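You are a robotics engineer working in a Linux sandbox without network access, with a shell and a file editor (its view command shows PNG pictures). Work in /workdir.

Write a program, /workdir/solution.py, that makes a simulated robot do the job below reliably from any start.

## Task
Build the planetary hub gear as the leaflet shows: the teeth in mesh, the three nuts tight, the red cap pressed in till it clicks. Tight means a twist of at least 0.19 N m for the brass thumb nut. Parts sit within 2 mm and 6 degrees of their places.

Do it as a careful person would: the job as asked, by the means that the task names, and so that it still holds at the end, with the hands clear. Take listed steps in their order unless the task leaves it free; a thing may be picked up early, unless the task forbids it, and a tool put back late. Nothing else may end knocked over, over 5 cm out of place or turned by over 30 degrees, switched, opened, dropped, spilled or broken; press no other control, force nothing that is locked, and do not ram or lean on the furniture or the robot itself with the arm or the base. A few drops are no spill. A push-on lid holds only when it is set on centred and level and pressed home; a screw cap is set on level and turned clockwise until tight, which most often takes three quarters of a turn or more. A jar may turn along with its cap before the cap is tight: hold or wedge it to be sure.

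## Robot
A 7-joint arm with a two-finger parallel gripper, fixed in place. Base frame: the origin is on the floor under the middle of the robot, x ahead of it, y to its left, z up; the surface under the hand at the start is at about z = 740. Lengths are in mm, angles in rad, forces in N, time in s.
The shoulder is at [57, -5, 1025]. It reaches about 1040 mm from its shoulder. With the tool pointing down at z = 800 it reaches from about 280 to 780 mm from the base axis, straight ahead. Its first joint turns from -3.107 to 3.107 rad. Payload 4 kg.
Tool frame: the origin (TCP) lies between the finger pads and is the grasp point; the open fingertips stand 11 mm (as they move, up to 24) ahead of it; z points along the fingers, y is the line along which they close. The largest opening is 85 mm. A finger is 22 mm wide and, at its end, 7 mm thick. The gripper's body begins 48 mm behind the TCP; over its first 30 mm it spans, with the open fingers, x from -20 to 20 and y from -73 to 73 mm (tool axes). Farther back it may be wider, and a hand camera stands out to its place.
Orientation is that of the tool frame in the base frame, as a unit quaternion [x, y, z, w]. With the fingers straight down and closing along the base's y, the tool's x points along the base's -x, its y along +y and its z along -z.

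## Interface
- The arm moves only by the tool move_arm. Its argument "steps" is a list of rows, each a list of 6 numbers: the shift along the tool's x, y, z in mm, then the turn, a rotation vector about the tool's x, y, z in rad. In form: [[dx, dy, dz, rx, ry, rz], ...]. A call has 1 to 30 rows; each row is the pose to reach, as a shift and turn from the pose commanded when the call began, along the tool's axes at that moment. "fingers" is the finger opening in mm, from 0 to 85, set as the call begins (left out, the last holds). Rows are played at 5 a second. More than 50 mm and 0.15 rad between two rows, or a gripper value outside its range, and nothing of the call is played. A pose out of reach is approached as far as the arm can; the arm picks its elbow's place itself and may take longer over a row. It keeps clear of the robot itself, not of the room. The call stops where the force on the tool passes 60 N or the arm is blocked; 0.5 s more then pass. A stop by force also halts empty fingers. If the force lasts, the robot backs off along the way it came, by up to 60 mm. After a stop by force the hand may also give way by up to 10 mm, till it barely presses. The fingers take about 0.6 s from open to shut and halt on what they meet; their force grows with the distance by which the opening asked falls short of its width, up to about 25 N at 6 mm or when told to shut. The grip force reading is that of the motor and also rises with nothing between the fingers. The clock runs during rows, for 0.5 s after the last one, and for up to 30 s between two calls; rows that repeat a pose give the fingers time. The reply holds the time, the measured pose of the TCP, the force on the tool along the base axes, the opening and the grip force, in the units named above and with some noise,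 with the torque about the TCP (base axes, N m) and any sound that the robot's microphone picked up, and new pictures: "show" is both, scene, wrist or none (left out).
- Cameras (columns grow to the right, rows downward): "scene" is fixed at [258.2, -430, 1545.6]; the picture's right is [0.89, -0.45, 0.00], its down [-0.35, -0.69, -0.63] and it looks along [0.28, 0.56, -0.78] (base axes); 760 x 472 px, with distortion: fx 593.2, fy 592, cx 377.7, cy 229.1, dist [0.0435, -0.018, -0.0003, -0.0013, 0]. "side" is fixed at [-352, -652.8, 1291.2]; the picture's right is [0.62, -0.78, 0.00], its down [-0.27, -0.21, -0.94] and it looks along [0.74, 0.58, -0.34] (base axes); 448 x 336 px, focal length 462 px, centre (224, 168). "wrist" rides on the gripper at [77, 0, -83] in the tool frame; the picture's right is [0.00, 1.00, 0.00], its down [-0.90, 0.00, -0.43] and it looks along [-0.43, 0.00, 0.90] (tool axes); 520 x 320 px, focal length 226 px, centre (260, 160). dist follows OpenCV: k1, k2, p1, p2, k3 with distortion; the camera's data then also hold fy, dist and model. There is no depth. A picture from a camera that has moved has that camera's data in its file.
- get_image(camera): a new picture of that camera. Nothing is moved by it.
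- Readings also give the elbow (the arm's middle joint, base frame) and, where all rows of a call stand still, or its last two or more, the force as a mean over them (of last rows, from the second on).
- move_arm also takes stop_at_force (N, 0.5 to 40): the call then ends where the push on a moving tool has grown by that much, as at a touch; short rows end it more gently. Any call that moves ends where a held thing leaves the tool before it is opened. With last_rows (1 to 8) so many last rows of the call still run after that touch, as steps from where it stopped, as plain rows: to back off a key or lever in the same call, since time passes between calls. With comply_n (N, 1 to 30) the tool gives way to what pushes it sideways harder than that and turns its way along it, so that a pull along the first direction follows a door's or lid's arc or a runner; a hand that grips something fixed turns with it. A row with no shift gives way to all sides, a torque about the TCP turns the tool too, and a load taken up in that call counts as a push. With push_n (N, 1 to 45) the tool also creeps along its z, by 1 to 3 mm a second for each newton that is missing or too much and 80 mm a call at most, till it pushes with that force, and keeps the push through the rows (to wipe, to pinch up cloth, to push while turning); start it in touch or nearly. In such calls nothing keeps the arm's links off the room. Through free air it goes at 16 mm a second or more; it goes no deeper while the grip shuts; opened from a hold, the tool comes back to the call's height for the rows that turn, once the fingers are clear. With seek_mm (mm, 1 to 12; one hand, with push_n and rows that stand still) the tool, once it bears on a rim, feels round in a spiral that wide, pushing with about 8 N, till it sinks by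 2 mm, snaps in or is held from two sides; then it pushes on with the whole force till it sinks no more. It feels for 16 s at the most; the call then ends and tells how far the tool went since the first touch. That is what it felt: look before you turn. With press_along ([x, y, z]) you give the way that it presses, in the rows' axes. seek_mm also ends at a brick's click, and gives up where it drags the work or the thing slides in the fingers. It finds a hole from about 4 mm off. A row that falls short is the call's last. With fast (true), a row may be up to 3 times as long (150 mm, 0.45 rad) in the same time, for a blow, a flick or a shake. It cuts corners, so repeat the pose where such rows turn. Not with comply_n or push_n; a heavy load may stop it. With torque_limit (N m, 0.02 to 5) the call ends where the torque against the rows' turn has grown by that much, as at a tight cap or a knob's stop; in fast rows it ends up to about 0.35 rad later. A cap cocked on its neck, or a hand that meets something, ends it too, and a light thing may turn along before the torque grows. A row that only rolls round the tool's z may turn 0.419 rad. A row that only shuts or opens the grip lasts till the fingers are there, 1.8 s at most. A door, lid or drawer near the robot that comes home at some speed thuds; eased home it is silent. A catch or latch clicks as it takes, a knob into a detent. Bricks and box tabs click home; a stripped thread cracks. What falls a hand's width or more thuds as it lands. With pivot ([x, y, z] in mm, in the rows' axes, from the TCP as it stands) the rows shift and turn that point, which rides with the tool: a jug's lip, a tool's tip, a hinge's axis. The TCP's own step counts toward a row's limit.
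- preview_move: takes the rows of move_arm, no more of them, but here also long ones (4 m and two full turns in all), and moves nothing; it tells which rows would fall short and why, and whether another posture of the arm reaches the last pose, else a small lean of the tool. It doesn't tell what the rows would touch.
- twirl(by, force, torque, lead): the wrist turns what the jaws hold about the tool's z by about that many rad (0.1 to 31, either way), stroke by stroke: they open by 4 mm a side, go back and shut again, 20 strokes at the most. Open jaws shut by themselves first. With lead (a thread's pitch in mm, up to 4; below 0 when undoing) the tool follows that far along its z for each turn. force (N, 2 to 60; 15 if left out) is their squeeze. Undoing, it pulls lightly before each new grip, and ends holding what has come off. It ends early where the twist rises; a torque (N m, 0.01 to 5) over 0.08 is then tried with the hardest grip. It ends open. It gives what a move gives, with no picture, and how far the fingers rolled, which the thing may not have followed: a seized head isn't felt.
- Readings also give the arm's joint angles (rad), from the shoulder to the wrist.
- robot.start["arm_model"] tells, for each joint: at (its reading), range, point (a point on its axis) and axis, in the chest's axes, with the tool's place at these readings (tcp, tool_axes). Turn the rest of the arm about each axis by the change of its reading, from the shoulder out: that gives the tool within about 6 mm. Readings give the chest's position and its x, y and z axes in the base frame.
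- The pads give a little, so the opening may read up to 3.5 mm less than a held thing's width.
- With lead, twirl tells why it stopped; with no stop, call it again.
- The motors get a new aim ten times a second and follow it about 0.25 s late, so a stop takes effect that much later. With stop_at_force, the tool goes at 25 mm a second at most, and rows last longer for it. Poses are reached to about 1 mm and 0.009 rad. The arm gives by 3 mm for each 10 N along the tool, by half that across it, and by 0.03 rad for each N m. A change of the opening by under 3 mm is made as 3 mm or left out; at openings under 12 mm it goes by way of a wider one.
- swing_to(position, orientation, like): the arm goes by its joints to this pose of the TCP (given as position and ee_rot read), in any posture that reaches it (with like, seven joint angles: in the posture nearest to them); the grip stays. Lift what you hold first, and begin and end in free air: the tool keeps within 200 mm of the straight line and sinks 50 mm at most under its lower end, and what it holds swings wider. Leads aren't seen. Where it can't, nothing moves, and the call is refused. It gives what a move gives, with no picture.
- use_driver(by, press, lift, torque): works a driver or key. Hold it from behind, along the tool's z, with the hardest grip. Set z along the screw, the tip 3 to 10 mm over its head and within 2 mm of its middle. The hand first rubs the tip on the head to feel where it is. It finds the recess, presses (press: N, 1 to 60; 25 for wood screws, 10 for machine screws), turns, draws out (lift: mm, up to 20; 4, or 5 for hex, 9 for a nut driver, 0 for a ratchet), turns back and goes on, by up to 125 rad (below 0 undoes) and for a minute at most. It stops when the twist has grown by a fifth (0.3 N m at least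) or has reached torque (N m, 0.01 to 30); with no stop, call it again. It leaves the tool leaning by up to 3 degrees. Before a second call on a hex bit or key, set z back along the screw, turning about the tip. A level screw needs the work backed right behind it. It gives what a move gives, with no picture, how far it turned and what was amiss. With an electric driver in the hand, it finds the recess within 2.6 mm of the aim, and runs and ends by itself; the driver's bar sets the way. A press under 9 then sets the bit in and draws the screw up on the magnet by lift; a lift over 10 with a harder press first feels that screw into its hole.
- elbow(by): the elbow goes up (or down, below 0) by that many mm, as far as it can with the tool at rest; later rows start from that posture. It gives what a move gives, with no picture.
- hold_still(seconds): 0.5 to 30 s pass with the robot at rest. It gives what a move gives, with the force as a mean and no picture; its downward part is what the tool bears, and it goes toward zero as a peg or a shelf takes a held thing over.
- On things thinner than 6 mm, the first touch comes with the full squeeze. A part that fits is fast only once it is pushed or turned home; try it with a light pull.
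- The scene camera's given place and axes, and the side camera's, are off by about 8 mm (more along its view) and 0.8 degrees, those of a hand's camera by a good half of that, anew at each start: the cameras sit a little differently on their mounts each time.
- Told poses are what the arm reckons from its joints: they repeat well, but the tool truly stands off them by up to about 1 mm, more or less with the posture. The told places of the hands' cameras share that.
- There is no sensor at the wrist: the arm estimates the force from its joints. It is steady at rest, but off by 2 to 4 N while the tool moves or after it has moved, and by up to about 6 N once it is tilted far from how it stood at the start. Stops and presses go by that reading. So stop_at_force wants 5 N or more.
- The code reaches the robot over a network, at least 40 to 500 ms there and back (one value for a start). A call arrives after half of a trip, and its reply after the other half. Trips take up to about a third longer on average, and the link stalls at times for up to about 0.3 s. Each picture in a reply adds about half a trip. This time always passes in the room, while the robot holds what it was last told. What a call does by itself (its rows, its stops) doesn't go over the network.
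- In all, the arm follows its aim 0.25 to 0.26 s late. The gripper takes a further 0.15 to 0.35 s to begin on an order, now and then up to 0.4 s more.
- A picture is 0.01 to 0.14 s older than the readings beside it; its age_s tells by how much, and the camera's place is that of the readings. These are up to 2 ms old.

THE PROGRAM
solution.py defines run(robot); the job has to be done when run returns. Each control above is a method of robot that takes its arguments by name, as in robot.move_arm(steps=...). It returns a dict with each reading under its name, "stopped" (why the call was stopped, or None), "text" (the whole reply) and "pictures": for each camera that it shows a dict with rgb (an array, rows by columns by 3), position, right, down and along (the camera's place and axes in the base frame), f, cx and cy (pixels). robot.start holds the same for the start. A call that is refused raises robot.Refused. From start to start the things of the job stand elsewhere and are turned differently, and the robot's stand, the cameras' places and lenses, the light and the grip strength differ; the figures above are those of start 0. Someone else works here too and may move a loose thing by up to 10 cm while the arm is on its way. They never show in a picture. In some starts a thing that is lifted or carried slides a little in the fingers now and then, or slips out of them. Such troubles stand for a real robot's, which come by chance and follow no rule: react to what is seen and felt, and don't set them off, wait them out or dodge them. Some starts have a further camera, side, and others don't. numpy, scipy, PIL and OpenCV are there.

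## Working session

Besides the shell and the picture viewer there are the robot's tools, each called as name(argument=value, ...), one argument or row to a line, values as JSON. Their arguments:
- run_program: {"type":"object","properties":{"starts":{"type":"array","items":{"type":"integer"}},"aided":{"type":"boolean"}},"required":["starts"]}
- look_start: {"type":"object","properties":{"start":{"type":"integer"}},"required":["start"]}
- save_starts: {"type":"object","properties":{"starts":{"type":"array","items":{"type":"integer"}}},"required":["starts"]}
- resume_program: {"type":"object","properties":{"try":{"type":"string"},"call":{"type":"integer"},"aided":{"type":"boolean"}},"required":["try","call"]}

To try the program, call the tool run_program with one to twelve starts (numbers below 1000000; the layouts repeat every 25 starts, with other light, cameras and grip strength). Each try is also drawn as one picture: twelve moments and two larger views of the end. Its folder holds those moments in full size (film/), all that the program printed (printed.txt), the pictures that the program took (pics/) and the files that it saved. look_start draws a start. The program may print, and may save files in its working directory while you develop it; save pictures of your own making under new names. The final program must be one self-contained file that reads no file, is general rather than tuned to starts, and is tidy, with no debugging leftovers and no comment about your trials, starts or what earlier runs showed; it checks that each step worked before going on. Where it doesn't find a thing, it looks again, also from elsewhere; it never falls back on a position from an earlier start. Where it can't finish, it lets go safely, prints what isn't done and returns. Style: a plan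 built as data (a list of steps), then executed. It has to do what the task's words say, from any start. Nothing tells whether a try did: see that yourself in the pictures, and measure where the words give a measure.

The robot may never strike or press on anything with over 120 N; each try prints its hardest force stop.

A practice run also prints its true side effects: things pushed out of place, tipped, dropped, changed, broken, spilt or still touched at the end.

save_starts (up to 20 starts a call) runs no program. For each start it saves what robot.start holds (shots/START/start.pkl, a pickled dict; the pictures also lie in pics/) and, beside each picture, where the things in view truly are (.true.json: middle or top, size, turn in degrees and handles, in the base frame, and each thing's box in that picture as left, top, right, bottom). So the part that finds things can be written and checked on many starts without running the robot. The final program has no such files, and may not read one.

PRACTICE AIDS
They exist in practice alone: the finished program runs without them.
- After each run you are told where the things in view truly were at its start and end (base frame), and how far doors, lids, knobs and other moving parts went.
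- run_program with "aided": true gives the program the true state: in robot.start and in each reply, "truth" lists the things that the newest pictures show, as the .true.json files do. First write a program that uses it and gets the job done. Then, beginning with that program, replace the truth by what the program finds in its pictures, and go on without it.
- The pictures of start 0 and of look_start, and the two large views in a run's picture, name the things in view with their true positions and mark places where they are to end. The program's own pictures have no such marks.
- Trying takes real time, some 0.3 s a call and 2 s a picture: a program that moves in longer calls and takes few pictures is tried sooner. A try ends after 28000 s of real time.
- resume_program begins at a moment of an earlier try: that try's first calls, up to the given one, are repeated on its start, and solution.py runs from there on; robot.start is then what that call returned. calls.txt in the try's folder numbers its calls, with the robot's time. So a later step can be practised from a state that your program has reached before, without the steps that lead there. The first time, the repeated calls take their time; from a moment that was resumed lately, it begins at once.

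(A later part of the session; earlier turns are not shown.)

run_program(
  starts=[25,26,27,29,30,33,34,37,39,40,43,44],
  aided=true,
)

```text
start 25: the program ran to its end; ended at 1120 s after 624 calls; force stops 0; side effects: none; picture: runs/020_start25/film.png
truly, at the start (base frame, mm): planet carrier middle [511.0, 132.0, 768.0], turned -166.0 degrees; black ring gear middle [698.0, 246.0, 749.0], turned 121.0 degrees; planet pin middle [528.0, 345.0, 766.0], turned -94.0 degrees; planet gear middle [641.0, -91.0, 752.0], turned 18.0 degrees; planet pin middle [526.0, 301.0, 766.0], turned -94.0 degrees; planet gear middle [396.0, -101.0, 752.0], turned 76.0 degrees; planet pin middle [523.0, 258.0, 766.0], turned -94.0 degrees; planet gear middle [749.0, 79.0, 752.0], turned -56.0 degrees; bronze thrust washer middle [552.0, -5.0, 756.0], turned -97.0 degrees; bronze thrust washer middle [547.0, -51.0, 756.0], turned -97.0 degrees; bronze thrust washer middle [541.0, -96.0, 756.0], turned -97.0 degrees; bronze thrust washer middle [535.0, -142.0, 756.0], turned -97.0 degrees; sun gear middle [460.0, -47.0, 752.0], turned -65.0 degrees; blue carrier cover middle [538.0, 534.0, 749.0], turned 93.0 degrees; brass thumb nut middle [366.0, 42.0, 751.0], turned -156.0 degrees; brass thumb nut middle [611.0, -243.0, 751.0], turned -176.0 degrees
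truly, at the end (base frame, mm): planet carrier middle [511.0, 132.0, 768.0], turned -166.0 degrees; black ring gear middle [512.0, 132.0, 761.0], turned 110.0 degrees; planet pin middle [523.0, 325.0, 763.0], turned -140.0 degrees; planet gear middle [641.0, -91.0, 752.0], turned 18.0 degrees; planet pin middle [479.0, 141.0, 765.0], turned -104.0 degrees; planet gear middle [396.0, -101.0, 752.0], turned 76.0 degrees; planet pin middle [535.0, 156.0, 765.0], turned -100.0 degrees; planet gear middle [749.0, 79.0, 752.0], turned -56.0 degrees; bronze thrust washer middle [552.0, -5.0, 756.0], turned -97.0 degrees; bronze thrust washer middle [547.0, -51.0, 756.0], turned -97.0 degrees; bronze thrust washer middle [541.0, -96.0, 756.0], turned -97.0 degrees; bronze thrust washer middle [535.0, -142.0, 756.0], turned -97.0 degrees; sun gear middle [460.0, -47.0, 752.0], turned -65.0 degrees; blue carrier cover middle [538.0, 534.0, 749.0], turned 93.0 degrees; brass thumb nut middle [366.0, 42.0, 751.0], turned -156.0 degrees; brass thumb nut middle [611.0, -243.0, 751.0], turned -176.0 degrees
['[546] STEP stand pin 3 in its hole t 983.9 cpu 48.5'] 8 troubles PRINT Not done: stand pin 3 in its hole; slip washer 1 on; slip washer 2 on; sli

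start 26: the program ran to its end; ended at 993 s after 612 calls; force stops 0; side effects: none; picture: runs/020_start26/film.png
truly, at the start (base frame, mm): planet carrier middle [658.0, 232.0, 768.0], turned 34.0 degrees; black ring gear middle [721.0, 420.0, 749.0], turned -90.0 degrees; planet pin middle [545.0, 467.0, 766.0], turned -76.0 degrees; planet gear middle [656.0, -33.0, 752.0], turned 15.0 degrees; planet pin middle [556.0, 424.0, 766.0], turned -76.0 degrees; planet gear middle [592.0, 45.0, 752.0], turned -96.0 degrees; planet pin middle [567.0, 382.0, 766.0], turned -76.0 degrees; planet gear middle [758.0, -23.0, 752.0], turned 170.0 degrees; bronze thrust washer middle [525.0, 86.0, 756.0], turned -90.0 degrees; bronze thrust washer middle [525.0, 40.0, 756.0], turned -90.0 degrees; bronze thrust washer middle [525.0, -6.0, 756.0], turned -90.0 degrees; bronze thrust washer middle [525.0, -52.0, 756.0], turned -90.0 degrees; sun gear middle [688.0, 58.0, 752.0], turned 153.0 degrees; blue carrier cover middle [544.0, 623.0, 749.0], turned -58.0 degrees; brass thumb nut middle [488.0, 218.0, 751.0], turned 48.0 degrees; brass thumb nut middle [421.0, 136.0, 751.0], turned -109.0 degrees
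truly, at the end (base frame, mm): planet carrier middle [658.0, 232.0, 768.0], turned 34.0 degrees; black ring gear middle [657.0, 231.0, 761.0], turned 156.0 degrees; planet pin middle [692.0, 234.0, 765.0], turned -81.0 degrees; planet gear middle [644.0, 178.0, 783.0], turned 30.0 degrees; planet pin middle [639.0, 259.0, 765.0], turned -98.0 degrees; planet gear middle [592.0, 45.0, 752.0], turned -96.0 degrees; planet pin middle [644.0, 202.0, 765.0], turned -83.0 degrees; planet gear middle [758.0, -23.0, 752.0], turned 170.0 degrees; bronze thrust washer middle [658.0, 232.0, 756.0], turned -51.0 degrees; bronze thrust washer middle [639.0, 259.0, 756.0], turned -84.0 degrees; bronze thrust washer middle [644.0, 202.0, 756.0], turned -103.0 degrees; bronze thrust washer middle [691.0, 234.0, 756.0], turned -67.0 degrees; sun gear middle [688.0, 58.0, 752.0], turned 153.0 degrees; blue carrier cover middle [544.0, 623.0, 749.0], turned -58.0 degrees; brass thumb nut middle [488.0, 218.0, 751.0], turned 48.0 degrees; brass thumb nut middle [421.0, 136.0, 751.0], turned -109.0 degrees
['[579] STEP mesh planet 1 with the ring t 957.5 cpu 34.0'] 18 troubles PRINT Not done: mesh planet 1 with the ring; mesh planet 2 with the ring; mesh p

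start 27: the program ran to its end; ended at 585 s after 349 calls; force stops 0; side effects: none; picture: runs/020_start27/film.png
truly, at the start (base frame, mm): planet carrier middle [454.0, 164.0, 768.0], turned 16.0 degrees; black ring gear middle [740.0, 342.0, 749.0], turned 128.0 degrees; planet pin middle [556.0, 394.0, 766.0], turned -119.0 degrees; planet gear middle [761.0, -45.0, 752.0], turned -129.0 degrees; planet pin middle [534.0, 355.0, 766.0], turned -119.0 degrees; planet gear middle [646.0, 78.0, 752.0], turned -174.0 degrees; planet pin middle [513.0, 317.0, 766.0], turned -119.0 degrees; planet gear middle [678.0, -159.0, 752.0], turned -177.0 degrees; bronze thrust washer middle [609.0, 9.0, 756.0], turned -100.0 degrees; bronze thrust washer middle [601.0, -36.0, 756.0], turned -100.0 degrees; bronze thrust washer middle [592.0, -82.0, 756.0], turned -100.0 degrees; bronze thrust washer middle [584.0, -127.0, 756.0], turned -100.0 degrees; sun gear middle [723.0, 159.0, 752.0], turned -146.0 degrees; blue carrier cover middle [693.0, 539.0, 749.0], turned 86.0 degrees; brass thumb nut middle [521.0, -76.0, 751.0], turned 81.0 degrees; brass thumb nut middle [514.0, -139.0, 751.0], turned -96.0 degrees
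truly, at the end (base frame, mm): planet carrier middle [454.0, 164.0, 768.0], turned 16.0 degrees; black ring gear middle [454.0, 164.0, 761.0], turned -155.0 degrees; planet pin middle [487.0, 156.0, 765.0], turned -134.0 degrees; planet gear middle [445.0, 197.0, 769.0], turned -110.0 degrees; planet pin middle [431.0, 140.0, 765.0], turned -132.0 degrees; planet gear middle [430.0, 140.0, 769.0], turned -157.0 degrees; planet pin middle [445.0, 197.0, 765.0], turned -131.0 degrees; planet gear middle [487.0, 156.0, 769.0], turned -133.0 degrees; sun gear middle [454.0, 164.0, 769.0], turned -136.0 degrees; blue carrier cover middle [455.0, 164.0, 791.0], turned 16.0 degrees; brass thumb nut middle [494.0, -7.0, 751.0], turned 81.0 degrees; brass thumb nut middle [418.0, 173.0, 805.0], turned 165.0 degrees; brass thumb nut middle [622.0, -229.0, 751.0], turned 175.0 degrees; red hub cap middle [455.0, 164.0, 803.0], turned -17.0 degrees; pin block middle [535.0, 355.0, 749.0], turned -119.0 degrees; washer board middle [596.0, -59.0, 747.0], turned -100.0 degrees
['[330] STEP start nut 1 on its stud t 555.6 cpu 12.3'] 2 troubles PRINT The hub gear is built.

start 29: the program ran to its end; ended at 2540 s after 1532 calls; force stops 0; side effects: none; picture: runs/020_start29/film.png
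truly, at the start (base frame, mm): planet carrier middle [602.0, 274.0, 768.0], turned -88.0 degrees; black ring gear middle [645.0, 515.0, 749.0], turned 91.0 degrees; planet pin middle [489.0, 507.0, 766.0], turned -61.0 degrees; planet gear middle [334.0, 81.0, 752.0], turned -107.0 degrees; planet pin middle [511.0, 468.0, 766.0], turned -61.0 degrees; planet gear middle [631.0, 401.0, 752.0], turned -179.0 degrees; planet pin middle [532.0, 430.0, 766.0], turned -61.0 degrees; planet gear middle [755.0, 0.0, 752.0], turned 126.0 degrees; bronze thrust washer middle [520.0, 156.0, 756.0], turned -84.0 degrees; bronze thrust washer middle [525.0, 110.0, 756.0], turned -84.0 degrees; bronze thrust washer middle [529.0, 65.0, 756.0], turned -84.0 degrees; bronze thrust washer middle [533.0, 19.0, 756.0], turned -84.0 degrees; sun gear middle [607.0, 13.0, 752.0], turned 59.0 degrees; blue carrier cover middle [703.0, 678.0, 749.0], turned -160.0 degrees; brass thumb nut middle [715.0, -71.0, 751.0], turned -41.0 degrees; brass thumb nut middle [452.0, 23.0, 751.0], turned -10.0 degrees
truly, at the end (base frame, mm): planet carrier middle [602.0, 274.0, 768.0], turned -88.0 degrees; black ring gear middle [602.0, 275.0, 761.0], turned 6.0 degrees; planet pin middle [586.0, 245.0, 765.0], turned 36.0 degrees; planet gear middle [587.0, 245.0, 769.0], turned -1.0 degrees; planet pin middle [636.0, 276.0, 765.0], turned -91.0 degrees; planet gear middle [584.0, 303.0, 769.0], turned -169.0 degrees; planet pin middle [584.0, 303.0, 765.0], turned -74.0 degrees; planet gear middle [636.0, 276.0, 769.0], turned -72.0 degrees; bronze thrust washer middle [602.0, 275.0, 756.0], turned -67.0 degrees; bronze thrust washer middle [636.0, 276.0, 756.0], turned -69.0 degrees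; bronze thrust washer middle [586.0, 245.0, 756.0], turned -101.0 degrees; bronze thrust washer middle [584.0, 303.0, 756.0], turned -56.0 degrees; sun gear middle [602.0, 274.0, 769.0], turned 96.0 degrees; blue carrier cover middle [703.0, 678.0, 749.0], turned -160.0 degrees; brass thumb nut middle [715.0, -71.0, 751.0], turned -41.0 degrees; brass thumb nut middle [452.0, 23.0, 751.0], turned -10.0 degrees
['[1403] STEP put the cover on t 2342.2 cpu 110.9'] 15 troubles PRINT Not done: put the cover on; press the cap in; start nut 1 on its stud

start 30: the program ran to its end; ended at 638 s after 401 calls; force stops 0; side effects: none; picture: runs/020_start30/film.png
truly, at the start (base frame, mm): planet carrier middle [609.0, 121.0, 768.0], turned 83.0 degrees; black ring gear middle [647.0, 284.0, 749.0], turned -90.0 degrees; planet pin middle [425.0, 270.0, 766.0], turned -56.0 degrees; planet gear middle [643.0, -66.0, 752.0], turned -157.0 degrees; planet pin middle [450.0, 233.0, 766.0], turned -56.0 degrees; planet gear middle [463.0, 68.0, 752.0], turned 84.0 degrees; planet pin middle [474.0, 197.0, 766.0], turned -56.0 degrees; planet gear middle [391.0, -215.0, 752.0], turned -2.0 degrees; bronze thrust washer middle [469.0, -10.0, 756.0], turned -95.0 degrees; bronze thrust washer middle [465.0, -56.0, 756.0], turned -95.0 degrees; bronze thrust washer middle [461.0, -102.0, 756.0], turned -95.0 degrees; bronze thrust washer middle [457.0, -148.0, 756.0], turned -95.0 degrees; sun gear middle [821.0, -143.0, 752.0], turned 110.0 degrees; blue carrier cover middle [755.0, 435.0, 749.0], turned -42.0 degrees; brass thumb nut middle [619.0, -125.0, 751.0], turned -159.0 degrees; brass thumb nut middle [736.0, -170.0, 751.0], turned -74.0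 degrees
truly, at the end (base frame, mm): planet carrier middle [609.0, 121.0, 768.0], turned 83.0 degrees; black ring gear middle [610.0, 120.0, 761.0], turned -97.0 degrees; planet pin middle [629.0, 147.0, 765.0], turned -89.0 degrees; planet gear middle [629.0, 147.0, 769.0], turned 172.0 degrees; planet pin middle [575.0, 125.0, 765.0], turned -85.0 degrees; planet gear middle [597.0, 129.0, 785.0], turned 65.0 degrees; planet pin middle [622.0, 90.0, 765.0], turned -69.0 degrees; planet gear middle [470.0, 90.0, 752.0], turned 57.0 degrees; bronze thrust washer middle [629.0, 147.0, 756.0], turned -98.0 degrees; bronze thrust washer middle [575.0, 125.0, 756.0], turned -31.0 degrees; bronze thrust washer middle [609.0, 121.0, 756.0], turned -79.0 degrees; bronze thrust washer middle [622.0, 89.0, 756.0], turned -79.0 degrees; sun gear middle [821.0, -143.0, 752.0], turned 110.0 degrees; blue carrier cover middle [755.0, 435.0, 749.0], turned -42.0 degrees; brass thumb nut middle [619.0, -125.0, 751.0], turned -159.0 degrees; brass thumb nut middle [736.0, -170.0, 751.0], turned -74.0 degrees
['[376] STEP mesh planet 2 with the ring t 605.8 cpu 15.9'] 9 troubles PRINT Not done: mesh planet 2 with the ring; mesh planet 3 with the ring; mesh t

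start 33: the program ran to its end; ended at 540 s after 326 calls; force stops 0; side effects: none; picture: runs/020_start33/film.png
truly, at the start (base frame, mm): planet carrier middle [582.0, 243.0, 768.0], turned -92.0 degrees; black ring gear middle [677.0, 430.0, 749.0], turned 1.0 degrees; planet pin middle [406.0, 408.0, 766.0], turned -57.0 degrees; planet gear middle [649.0, -68.0, 752.0], turned 155.0 degrees; planet pin middle [429.0, 371.0, 766.0], turned -57.0 degrees; planet gear middle [652.0, 41.0, 752.0], turned -148.0 degrees; planet pin middle [453.0, 334.0, 766.0], turned -57.0 degrees; planet gear middle [777.0, 25.0, 752.0], turned -171.0 degrees; bronze thrust washer middle [572.0, 121.0, 756.0], turned -103.0 degrees; bronze thrust washer middle [562.0, 76.0, 756.0], turned -103.0 degrees; bronze thrust washer middle [551.0, 32.0, 756.0], turned -103.0 degrees; bronze thrust washer middle [541.0, -13.0, 756.0], turned -103.0 degrees; sun gear middle [650.0, -182.0, 752.0], turned -10.0 degrees; blue carrier cover middle [404.0, 519.0, 749.0], turned -73.0 degrees; brass thumb nut middle [745.0, 206.0, 751.0], turned -161.0 degrees; brass thumb nut middle [441.0, 232.0, 751.0], turned -36.0 degrees
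truly, at the end (base frame, mm): planet carrier middle [582.0, 243.0, 768.0], turned -92.0 degrees; black ring gear middle [581.0, 243.0, 761.0], turned 136.0 degrees; planet pin middle [566.0, 273.0, 765.0], turned -81.0 degrees; planet gear middle [649.0, -68.0, 752.0], turned 155.0 degrees; planet pin middle [564.0, 215.0, 765.0], turned -80.0 degrees; planet gear middle [652.0, 41.0, 752.0], turned -148.0 degrees; planet pin middle [615.0, 242.0, 765.0], turned -58.0 degrees; planet gear middle [777.0, 25.0, 752.0], turned -171.0 degrees; bronze thrust washer middle [566.0, 272.0, 756.0], turned -86.0 degrees; bronze thrust washer middle [508.0, 99.0, 741.0], turned 89.0 degrees; bronze thrust washer middle [551.0, 32.0, 756.0], turned -103.0 degrees; bronze thrust washer middle [541.0, -13.0, 756.0], turned -103.0 degrees; sun gear middle [650.0, -182.0, 752.0], turned -10.0 degrees; blue carrier cover middle [404.0, 519.0, 749.0], turned -73.0 degrees; brass thumb nut middle [745.0, 206.0, 751.0], turned -161.0 degrees; brass thumb nut middle [441.0, 232.0, 751.0], turned -36.0 degrees
['[307] STEP slip washer 2 on t 507.3 cpu 15.1'] 10 troubles PRINT Not done: slip washer 2 on; slip washer 3 on; slip washer 4 on; mesh plane

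start 34: the program ran to its end; ended at 641 s after 320 calls; force stops 0; side effects: none; picture: runs/020_start34/film.png
truly, at the start (base frame, mm): planet carrier middle [575.0, 103.0, 768.0], turned -87.0 degrees; black ring gear middle [717.0, 341.0, 749.0], turned 159.0 degrees; planet pin middle [587.0, 320.0, 766.0], turned -102.0 degrees; planet gear middle [387.0, 90.0, 752.0], turned 168.0 degrees; planet pin middle [577.0, 277.0, 766.0], turned -102.0 degrees; planet gear middle [347.0, -107.0, 752.0], turned 111.0 degrees; planet pin middle [568.0, 234.0, 766.0], turned -102.0 degrees; planet gear middle [335.0, -17.0, 752.0], turned -180.0 degrees; bronze thrust washer middle [547.0, -50.0, 756.0], turned -86.0 degrees; bronze thrust washer middle [550.0, -95.0, 756.0], turned -86.0 degrees; bronze thrust washer middle [554.0, -141.0, 756.0], turned -86.0 degrees; bronze thrust washer middle [557.0, -187.0, 756.0], turned -86.0 degrees; sun gear middle [653.0, -239.0, 752.0], turned 100.0 degrees; blue carrier cover middle [665.0, 550.0, 749.0], turned 49.0 degrees; brass thumb nut middle [721.0, 82.0, 751.0], turned -130.0 degrees; brass thumb nut middle [768.0, -94.0, 751.0], turned 19.0 degrees
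truly, at the end (base frame, mm): planet carrier middle [576.0, 103.0, 768.0], turned -86.0 degrees; black ring gear middle [575.0, 104.0, 761.0], turned 170.0 degrees; planet gear middle [557.0, 132.0, 769.0], turned 171.0 degrees; planet gear middle [609.0, 106.0, 769.0], turned 147.0 degrees; planet pin middle [609.0, 105.0, 765.0], turned -116.0 degrees; planet gear middle [561.0, 73.0, 769.0], turned -47.0 degrees; sun gear middle [576.0, 103.0, 769.0], turned 155.0 degrees; blue carrier cover middle [561.0, 100.0, 804.0], turned 38.0 degrees; brass thumb nut middle [721.0, 82.0, 751.0], turned -130.0 degrees; brass thumb nut middle [768.0, -94.0, 751.0], turned 19.0 degrees; brass thumb nut middle [746.0, 179.0, 751.0], turned -111.0 degrees; red hub cap middle [672.0, -128.0, 749.0], turned -24.0 degrees; pin block middle [577.0, 277.0, 749.0], turned -102.0 degrees; washer board middle [552.0, -118.0, 747.0], turned -86.0 degrees; hub gear leaflet middle [921.0, 135.0, 873.0], turned -92.0 degrees
['[313] STEP put the cover on t 632.8 cpu 7.3'] 8 troubles PRINT Not done: put the cover on; press the cap in; start nut 1 on its stud

start 37: the program ran to its end; ended at 1185 s after 614 calls; force stops 3, the hardest at 64 N; side effects: hg cover is still touched; hg cap is still touched; picture: runs/020_start37/film.png
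truly, at the start (base frame, mm): planet carrier middle [465.0, 318.0, 768.0], turned 21.0 degrees; black ring gear middle [721.0, 413.0, 749.0], turned -5.0 degrees; planet pin middle [564.0, 545.0, 766.0], turned -78.0 degrees; planet gear middle [656.0, 27.0, 752.0], turned -91.0 degrees; planet pin middle [573.0, 502.0, 766.0], turned -78.0 degrees; planet gear middle [691.0, -35.0, 752.0], turned -19.0 degrees; planet pin middle [582.0, 459.0, 766.0], turned -78.0 degrees; planet gear middle [627.0, 134.0, 752.0], turned 31.0 degrees; bronze thrust washer middle [507.0, 169.0, 756.0], turned -91.0 degrees; bronze thrust washer middle [506.0, 123.0, 756.0], turned -91.0 degrees; bronze thrust washer middle [506.0, 77.0, 756.0], turned -91.0 degrees; bronze thrust washer middle [505.0, 31.0, 756.0], turned -91.0 degrees; sun gear middle [711.0, 170.0, 752.0], turned -133.0 degrees; blue carrier cover middle [544.0, 709.0, 749.0], turned 49.0 degrees; brass thumb nut middle [835.0, 10.0, 751.0], turned 118.0 degrees; brass thumb nut middle [672.0, 252.0, 751.0], turned 107.0 degrees
truly, at the end (base frame, mm): planet carrier middle [588.0, 262.0, 768.0], turned 60.0 degrees; black ring gear middle [588.0, 262.0, 761.0], turned 13.0 degrees; planet pin middle [559.0, 279.0, 765.0], turned -42.0 degrees; planet gear middle [588.0, 228.0, 769.0], turned -5.0 degrees; planet pin middle [588.0, 228.0, 765.0], turned 125.0 degrees; planet gear middle [559.0, 279.0, 769.0], turned 68.0 degrees; planet pin middle [618.0, 279.0, 765.0], turned -87.0 degrees; planet gear middle [618.0, 279.0, 769.0], turned 91.0 degrees; bronze thrust washer middle [588.0, 262.0, 756.0], turned 170.0 degrees; bronze thrust washer middle [588.0, 228.0, 756.0], turned -119.0 degrees; bronze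 thrust washer middle [559.0, 279.0, 756.0], turned -4.0 degrees; bronze thrust washer middle [617.0, 279.0, 756.0], turned 21.0 degrees; sun gear middle [588.0, 262.0, 769.0], turned -77.0 degrees; blue carrier cover middle [588.0, 263.0, 791.0], turned 60.0 degrees; brass thumb nut middle [835.0, 10.0, 751.0], turned 118.0 degrees; brass thumb nut middle [672.0, 252.0, 751.0], turned 107.0 degrees
['[575] STEP press the cap in t 1121.7 cpu 27.9'] 17 troubles PRINT Not done: press the cap in; start nut 1 on its stud

start 39: the program ran to its end; ended at 678 s after 401 calls; force stops 7, the hardest at 65 N; side effects: hg cover is still touched; hg cap is still touched; picture: runs/020_start39/film.png
truly, at the start (base frame, mm): planet carrier middle [474.0, 315.0, 768.0], turned -77.0 degrees; black ring gear middle [698.0, 385.0, 749.0], turned 110.0 degrees; planet pin middle [464.0, 565.0, 766.0], turned -66.0 degrees; planet gear middle [453.0, 159.0, 752.0], turned -28.0 degrees; planet pin middle [482.0, 524.0, 766.0], turned -66.0 degrees; planet gear middle [670.0, 117.0, 752.0], turned 139.0 degrees; planet pin middle [499.0, 484.0, 766.0], turned -66.0 degrees; planet gear middle [599.0, 108.0, 752.0], turned -107.0 degrees; bronze thrust washer middle [525.0, 186.0, 756.0], turned -90.0 degrees; bronze thrust washer middle [525.0, 140.0, 756.0], turned -90.0 degrees; bronze thrust washer middle [525.0, 94.0, 756.0], turned -90.0 degrees; bronze thrust washer middle [525.0, 48.0, 756.0], turned -90.0 degrees; sun gear middle [788.0, -64.0, 752.0], turned -13.0 degrees; blue carrier cover middle [652.0, 575.0, 749.0], turned 153.0 degrees; brass thumb nut middle [713.0, -18.0, 751.0], turned -24.0 degrees; brass thumb nut middle [558.0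, -43.0, 751.0], turned 146.0 degrees
truly, at the end (base frame, mm): planet carrier middle [606.0, 311.0, 768.0], turned -55.0 degrees; black ring gear middle [605.0, 311.0, 761.0], turned 164.0 degrees; planet gear middle [634.0, 330.0, 769.0], turned 1.0 degrees; planet gear middle [575.0, 325.0, 769.0], turned -169.0 degrees; planet pin middle [609.0, 277.0, 765.0], turned -53.0 degrees; planet gear middle [609.0, 277.0, 769.0], turned -73.0 degrees; sun gear middle [606.0, 311.0, 769.0], turned 79.0 degrees; blue carrier cover middle [607.0, 311.0, 791.0], turned -175.0 degrees; brass thumb nut middle [713.0, -18.0, 751.0], turned -24.0 degrees; brass thumb nut middle [558.0, -43.0, 751.0], turned 146.0 degrees; brass thumb nut middle [760.0, 31.0, 751.0], turned -160.0 degrees; red hub cap middle [607.0, 311.0, 803.0], turned 65.0 degrees; washer board middle [525.0, 117.0, 747.0], turned -90.0 degrees; pin block middle [482.0, 524.0, 749.0], turned -66.0 degrees; hub gear leaflet middle [916.0, 345.0, 873.0], turned -92.0 degrees
['[375] STEP press the cap in t 635.4 cpu 16.9'] 10 troubles PRINT Not done: press the cap in; start nut 1 on its stud

start 40: the program ran to its end; ended at 839 s after 431 calls; force stops 0; side effects: none; picture: runs/020_start40/film.png
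truly, at the start (base frame, mm): planet carrier middle [470.0, 220.0, 768.0], turned 170.0 degrees; black ring gear middle [688.0, 441.0, 749.0], turned 79.0 degrees; planet pin middle [540.0, 441.0, 766.0], turned -106.0 degrees; planet gear middle [612.0, 272.0, 752.0], turned -167.0 degrees; planet pin middle [528.0, 398.0, 766.0], turned -106.0 degrees; planet gear middle [612.0, -166.0, 752.0], turned 141.0 degrees; planet pin middle [516.0, 356.0, 766.0], turned -106.0 degrees; planet gear middle [334.0, -10.0, 752.0], turned -73.0 degrees; bronze thrust washer middle [551.0, 99.0, 756.0], turned -87.0 degrees; bronze thrust washer middle [554.0, 53.0, 756.0], turned -87.0 degrees; bronze thrust washer middle [556.0, 7.0, 756.0], turned -87.0 degrees; bronze thrust washer middle [558.0, -39.0, 756.0], turned -87.0 degrees; sun gear middle [699.0, 66.0, 752.0], turned 105.0 degrees; blue carrier cover middle [417.0, 500.0, 749.0], turned -76.0 degrees; brass thumb nut middle [774.0, 218.0, 751.0], turned 160.0 degrees; brass thumb nut middle [705.0, 175.0, 751.0], turned 136.0 degrees
truly, at the end (base frame, mm): planet carrier middle [470.0, 221.0, 768.0], turned 170.0 degrees; black ring gear middle [470.0, 221.0, 761.0], turned 70.0 degrees; planet pin middle [464.0, 187.0, 765.0], turned -126.0 degrees; planet gear middle [444.0, 243.0, 769.0], turned -163.0 degrees; planet pin middle [444.0, 243.0, 765.0], turned -112.0 degrees; planet gear middle [501.0, 232.0, 769.0], turned 173.0 degrees; planet pin middle [502.0, 232.0, 765.0], turned -121.0 degrees; planet gear middle [464.0, 188.0, 769.0], turned -165.0 degrees; bronze thrust washer middle [470.0, 221.0, 756.0], turned -91.0 degrees; bronze thrust washer middle [502.0, 232.0, 756.0], turned -45.0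 degrees; bronze thrust washer middle [464.0, 187.0, 756.0], turned -80.0 degrees; bronze thrust washer middle [444.0, 242.0, 756.0], turned -56.0 degrees; sun gear middle [470.0, 221.0, 769.0], turned 130.0 degrees; blue carrier cover middle [469.0, 221.0, 791.0], turned -70.0 degrees; brass thumb nut middle [476.0, 257.0, 805.0], turned 20.0 degrees; brass thumb nut middle [453.0, 347.0, 750.0], turned 9.0 degrees
['[370] STEP start nut 1 on its stud t 728.2 cpu 13.8'] 3 troubles PRINT The hub gear is built.

start 43: the program ran to its end; ended at 910 s after 477 calls; force stops 0; side effects: none; picture: runs/020_start43/film.png
truly, at the start (base frame, mm): planet carrier middle [690.0, 292.0, 768.0], turned 98.0 degrees; black ring gear middle [657.0, 450.0, 749.0], turned -90.0 degrees; planet pin middle [484.0, 428.0, 766.0], turned -109.0 degrees; planet gear middle [535.0, -158.0, 752.0], turned 60.0 degrees; planet pin middle [469.0, 386.0, 766.0], turned -109.0 degrees; planet gear middle [605.0, 170.0, 752.0], turned 91.0 degrees; planet pin middle [455.0, 345.0, 766.0], turned -109.0 degrees; planet gear middle [727.0, -113.0, 752.0], turned -140.0 degrees; bronze thrust washer middle [525.0, 218.0, 756.0], turned -86.0 degrees; bronze thrust washer middle [528.0, 172.0, 756.0], turned -86.0 degrees; bronze thrust washer middle [531.0, 126.0, 756.0], turned -86.0 degrees; bronze thrust washer middle [534.0, 80.0, 756.0], turned -86.0 degrees; sun gear middle [382.0, 137.0, 752.0], turned 166.0 degrees; blue carrier cover middle [799.0, 584.0, 749.0], turned 98.0 degrees; brass thumb nut middle [457.0, -21.0, 751.0], turned -18.0 degrees; brass thumb nut middle [606.0, -20.0, 751.0], turned -175.0 degrees
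truly, at the end (base frame, mm): planet carrier middle [666.0, 281.0, 768.0], turned 101.0 degrees; black ring gear middle [666.0, 281.0, 761.0], turned -65.0 degrees; planet pin middle [688.0, 255.0, 765.0], turned -133.0 degrees; planet gear middle [677.0, 313.0, 769.0], turned 110.0 degrees; planet pin middle [633.0, 274.0, 765.0], turned -139.0 degrees; planet gear middle [633.0, 274.0, 769.0], turned 87.0 degrees; planet pin middle [677.0, 313.0, 765.0], turned -122.0 degrees; planet gear middle [688.0, 255.0, 769.0], turned -104.0 degrees; bronze thrust washer middle [677.0, 313.0, 756.0], turned -90.0 degrees; bronze thrust washer middle [688.0, 256.0, 756.0], turned -66.0 degrees; bronze thrust washer middle [666.0, 281.0, 756.0], turned -66.0 degrees; bronze thrust washer middle [633.0, 274.0, 756.0], turned -55.0 degrees; sun gear middle [666.0, 281.0, 769.0], turned 172.0 degrees; blue carrier cover middle [667.0, 280.0, 791.0], turned 101.0 degrees; brass thumb nut middle [457.0, -21.0, 751.0], turned -18.0 degrees; brass thumb nut middle [606.0, -20.0, 751.0], turned -175.0 degrees
['[458] STEP start nut 1 on its stud t 875.5 cpu 18.5'] 7 troubles PRINT The hub gear is built.

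start 44: the program ran to its end; ended at 391 s after 206 calls; force stops 0; side effects: none; picture: runs/020_start44/film.png
truly, at the start (base frame, mm): planet carrier middle [697.0, 155.0, 768.0], turned 77.0 degrees; black ring gear middle [715.0, 358.0, 749.0], turned -29.0 degrees; planet pin middle [550.0, 277.0, 766.0], turned -100.0 degrees; planet gear middle [431.0, -107.0, 752.0], turned 98.0 degrees; planet pin middle [542.0, 234.0, 766.0], turned -100.0 degrees; planet gear middle [534.0, 70.0, 752.0], turned 79.0 degrees; planet pin middle [535.0, 191.0, 766.0], turned -100.0 degrees; planet gear middle [409.0, 19.0, 752.0], turned -126.0 degrees; bronze thrust washer middle [507.0, -47.0, 756.0], turned -88.0 degrees; bronze thrust washer middle [508.0, -93.0, 756.0], turned -88.0 degrees; bronze thrust washer middle [509.0, -139.0, 756.0], turned -88.0 degrees; bronze thrust washer middle [511.0, -185.0, 756.0], turned -88.0 degrees; sun gear middle [681.0, 30.0, 752.0], turned 179.0 degrees; blue carrier cover middle [523.0, 440.0, 749.0], turned 173.0 degrees; brass thumb nut middle [763.0, -234.0, 751.0], turned -90.0 degrees; brass thumb nut middle [590.0, -154.0, 751.0], turned -137.0 degrees
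truly, at the end (base frame, mm): planet carrier middle [697.0, 155.0, 768.0], turned 77.0 degrees; black ring gear middle [698.0, 154.0, 761.0], turned 30.0 degrees; planet pin middle [550.0, 277.0, 766.0], turned -100.0 degrees; planet gear middle [431.0, -107.0, 752.0], turned 98.0 degrees; planet pin middle [542.0, 234.0, 766.0], turned -100.0 degrees; planet gear middle [534.0, 70.0, 752.0], turned 79.0 degrees; planet pin middle [618.0, 173.0, 745.0], turned -174.0 degrees; planet gear middle [409.0, 19.0, 752.0], turned -126.0 degrees; bronze thrust washer middle [507.0, -47.0, 756.0], turned -88.0 degrees; bronze thrust washer middle [508.0, -93.0, 756.0], turned -88.0 degrees; bronze thrust washer middle [509.0, -139.0, 756.0], turned -88.0 degrees; bronze thrust washer middle [511.0, -185.0, 756.0], turned -88.0 degrees; sun gear middle [681.0, 30.0, 752.0], turned 179.0 degrees; blue carrier cover middle [523.0, 440.0, 749.0], turned 173.0 degrees; brass thumb nut middle [763.0, -234.0, 751.0], turned -90.0 degrees; brass thumb nut middle [590.0, -154.0, 751.0], turned -137.0 degrees
['[176] STEP stand pin 1 in its hole t 336.6 cpu 15.4'] 8 troubles PRINT Not done: stand pin 1 in its hole; stand pin 2 in its hole; stand pin 3 in
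```

```bash
cd /workdir; ls; wc -l src/*.py; ls runs | tail -15
```

```text
mk.sh
pics
resume.sh
runs
shots
solution.py
src
src_v1
src_v2
src_v3
start0
tmp
   51 src/a_head.py
   90 src/b_outline.py
  276 src/b_see.py
  215 src/c_arm.py
  112 src/d_parts.py
  131 src/e_scene.py
  402 src/f_hand.py
  471 src/g_job.py
   62 src/z_dev.py
 1810 total
019_start6
019_start8
019_start9
020_start25
020_start26
020_start27
020_start29
020_start30
020_start33
020_start34
020_start37
020_start39
020_start40
020_start43
020_start44
```

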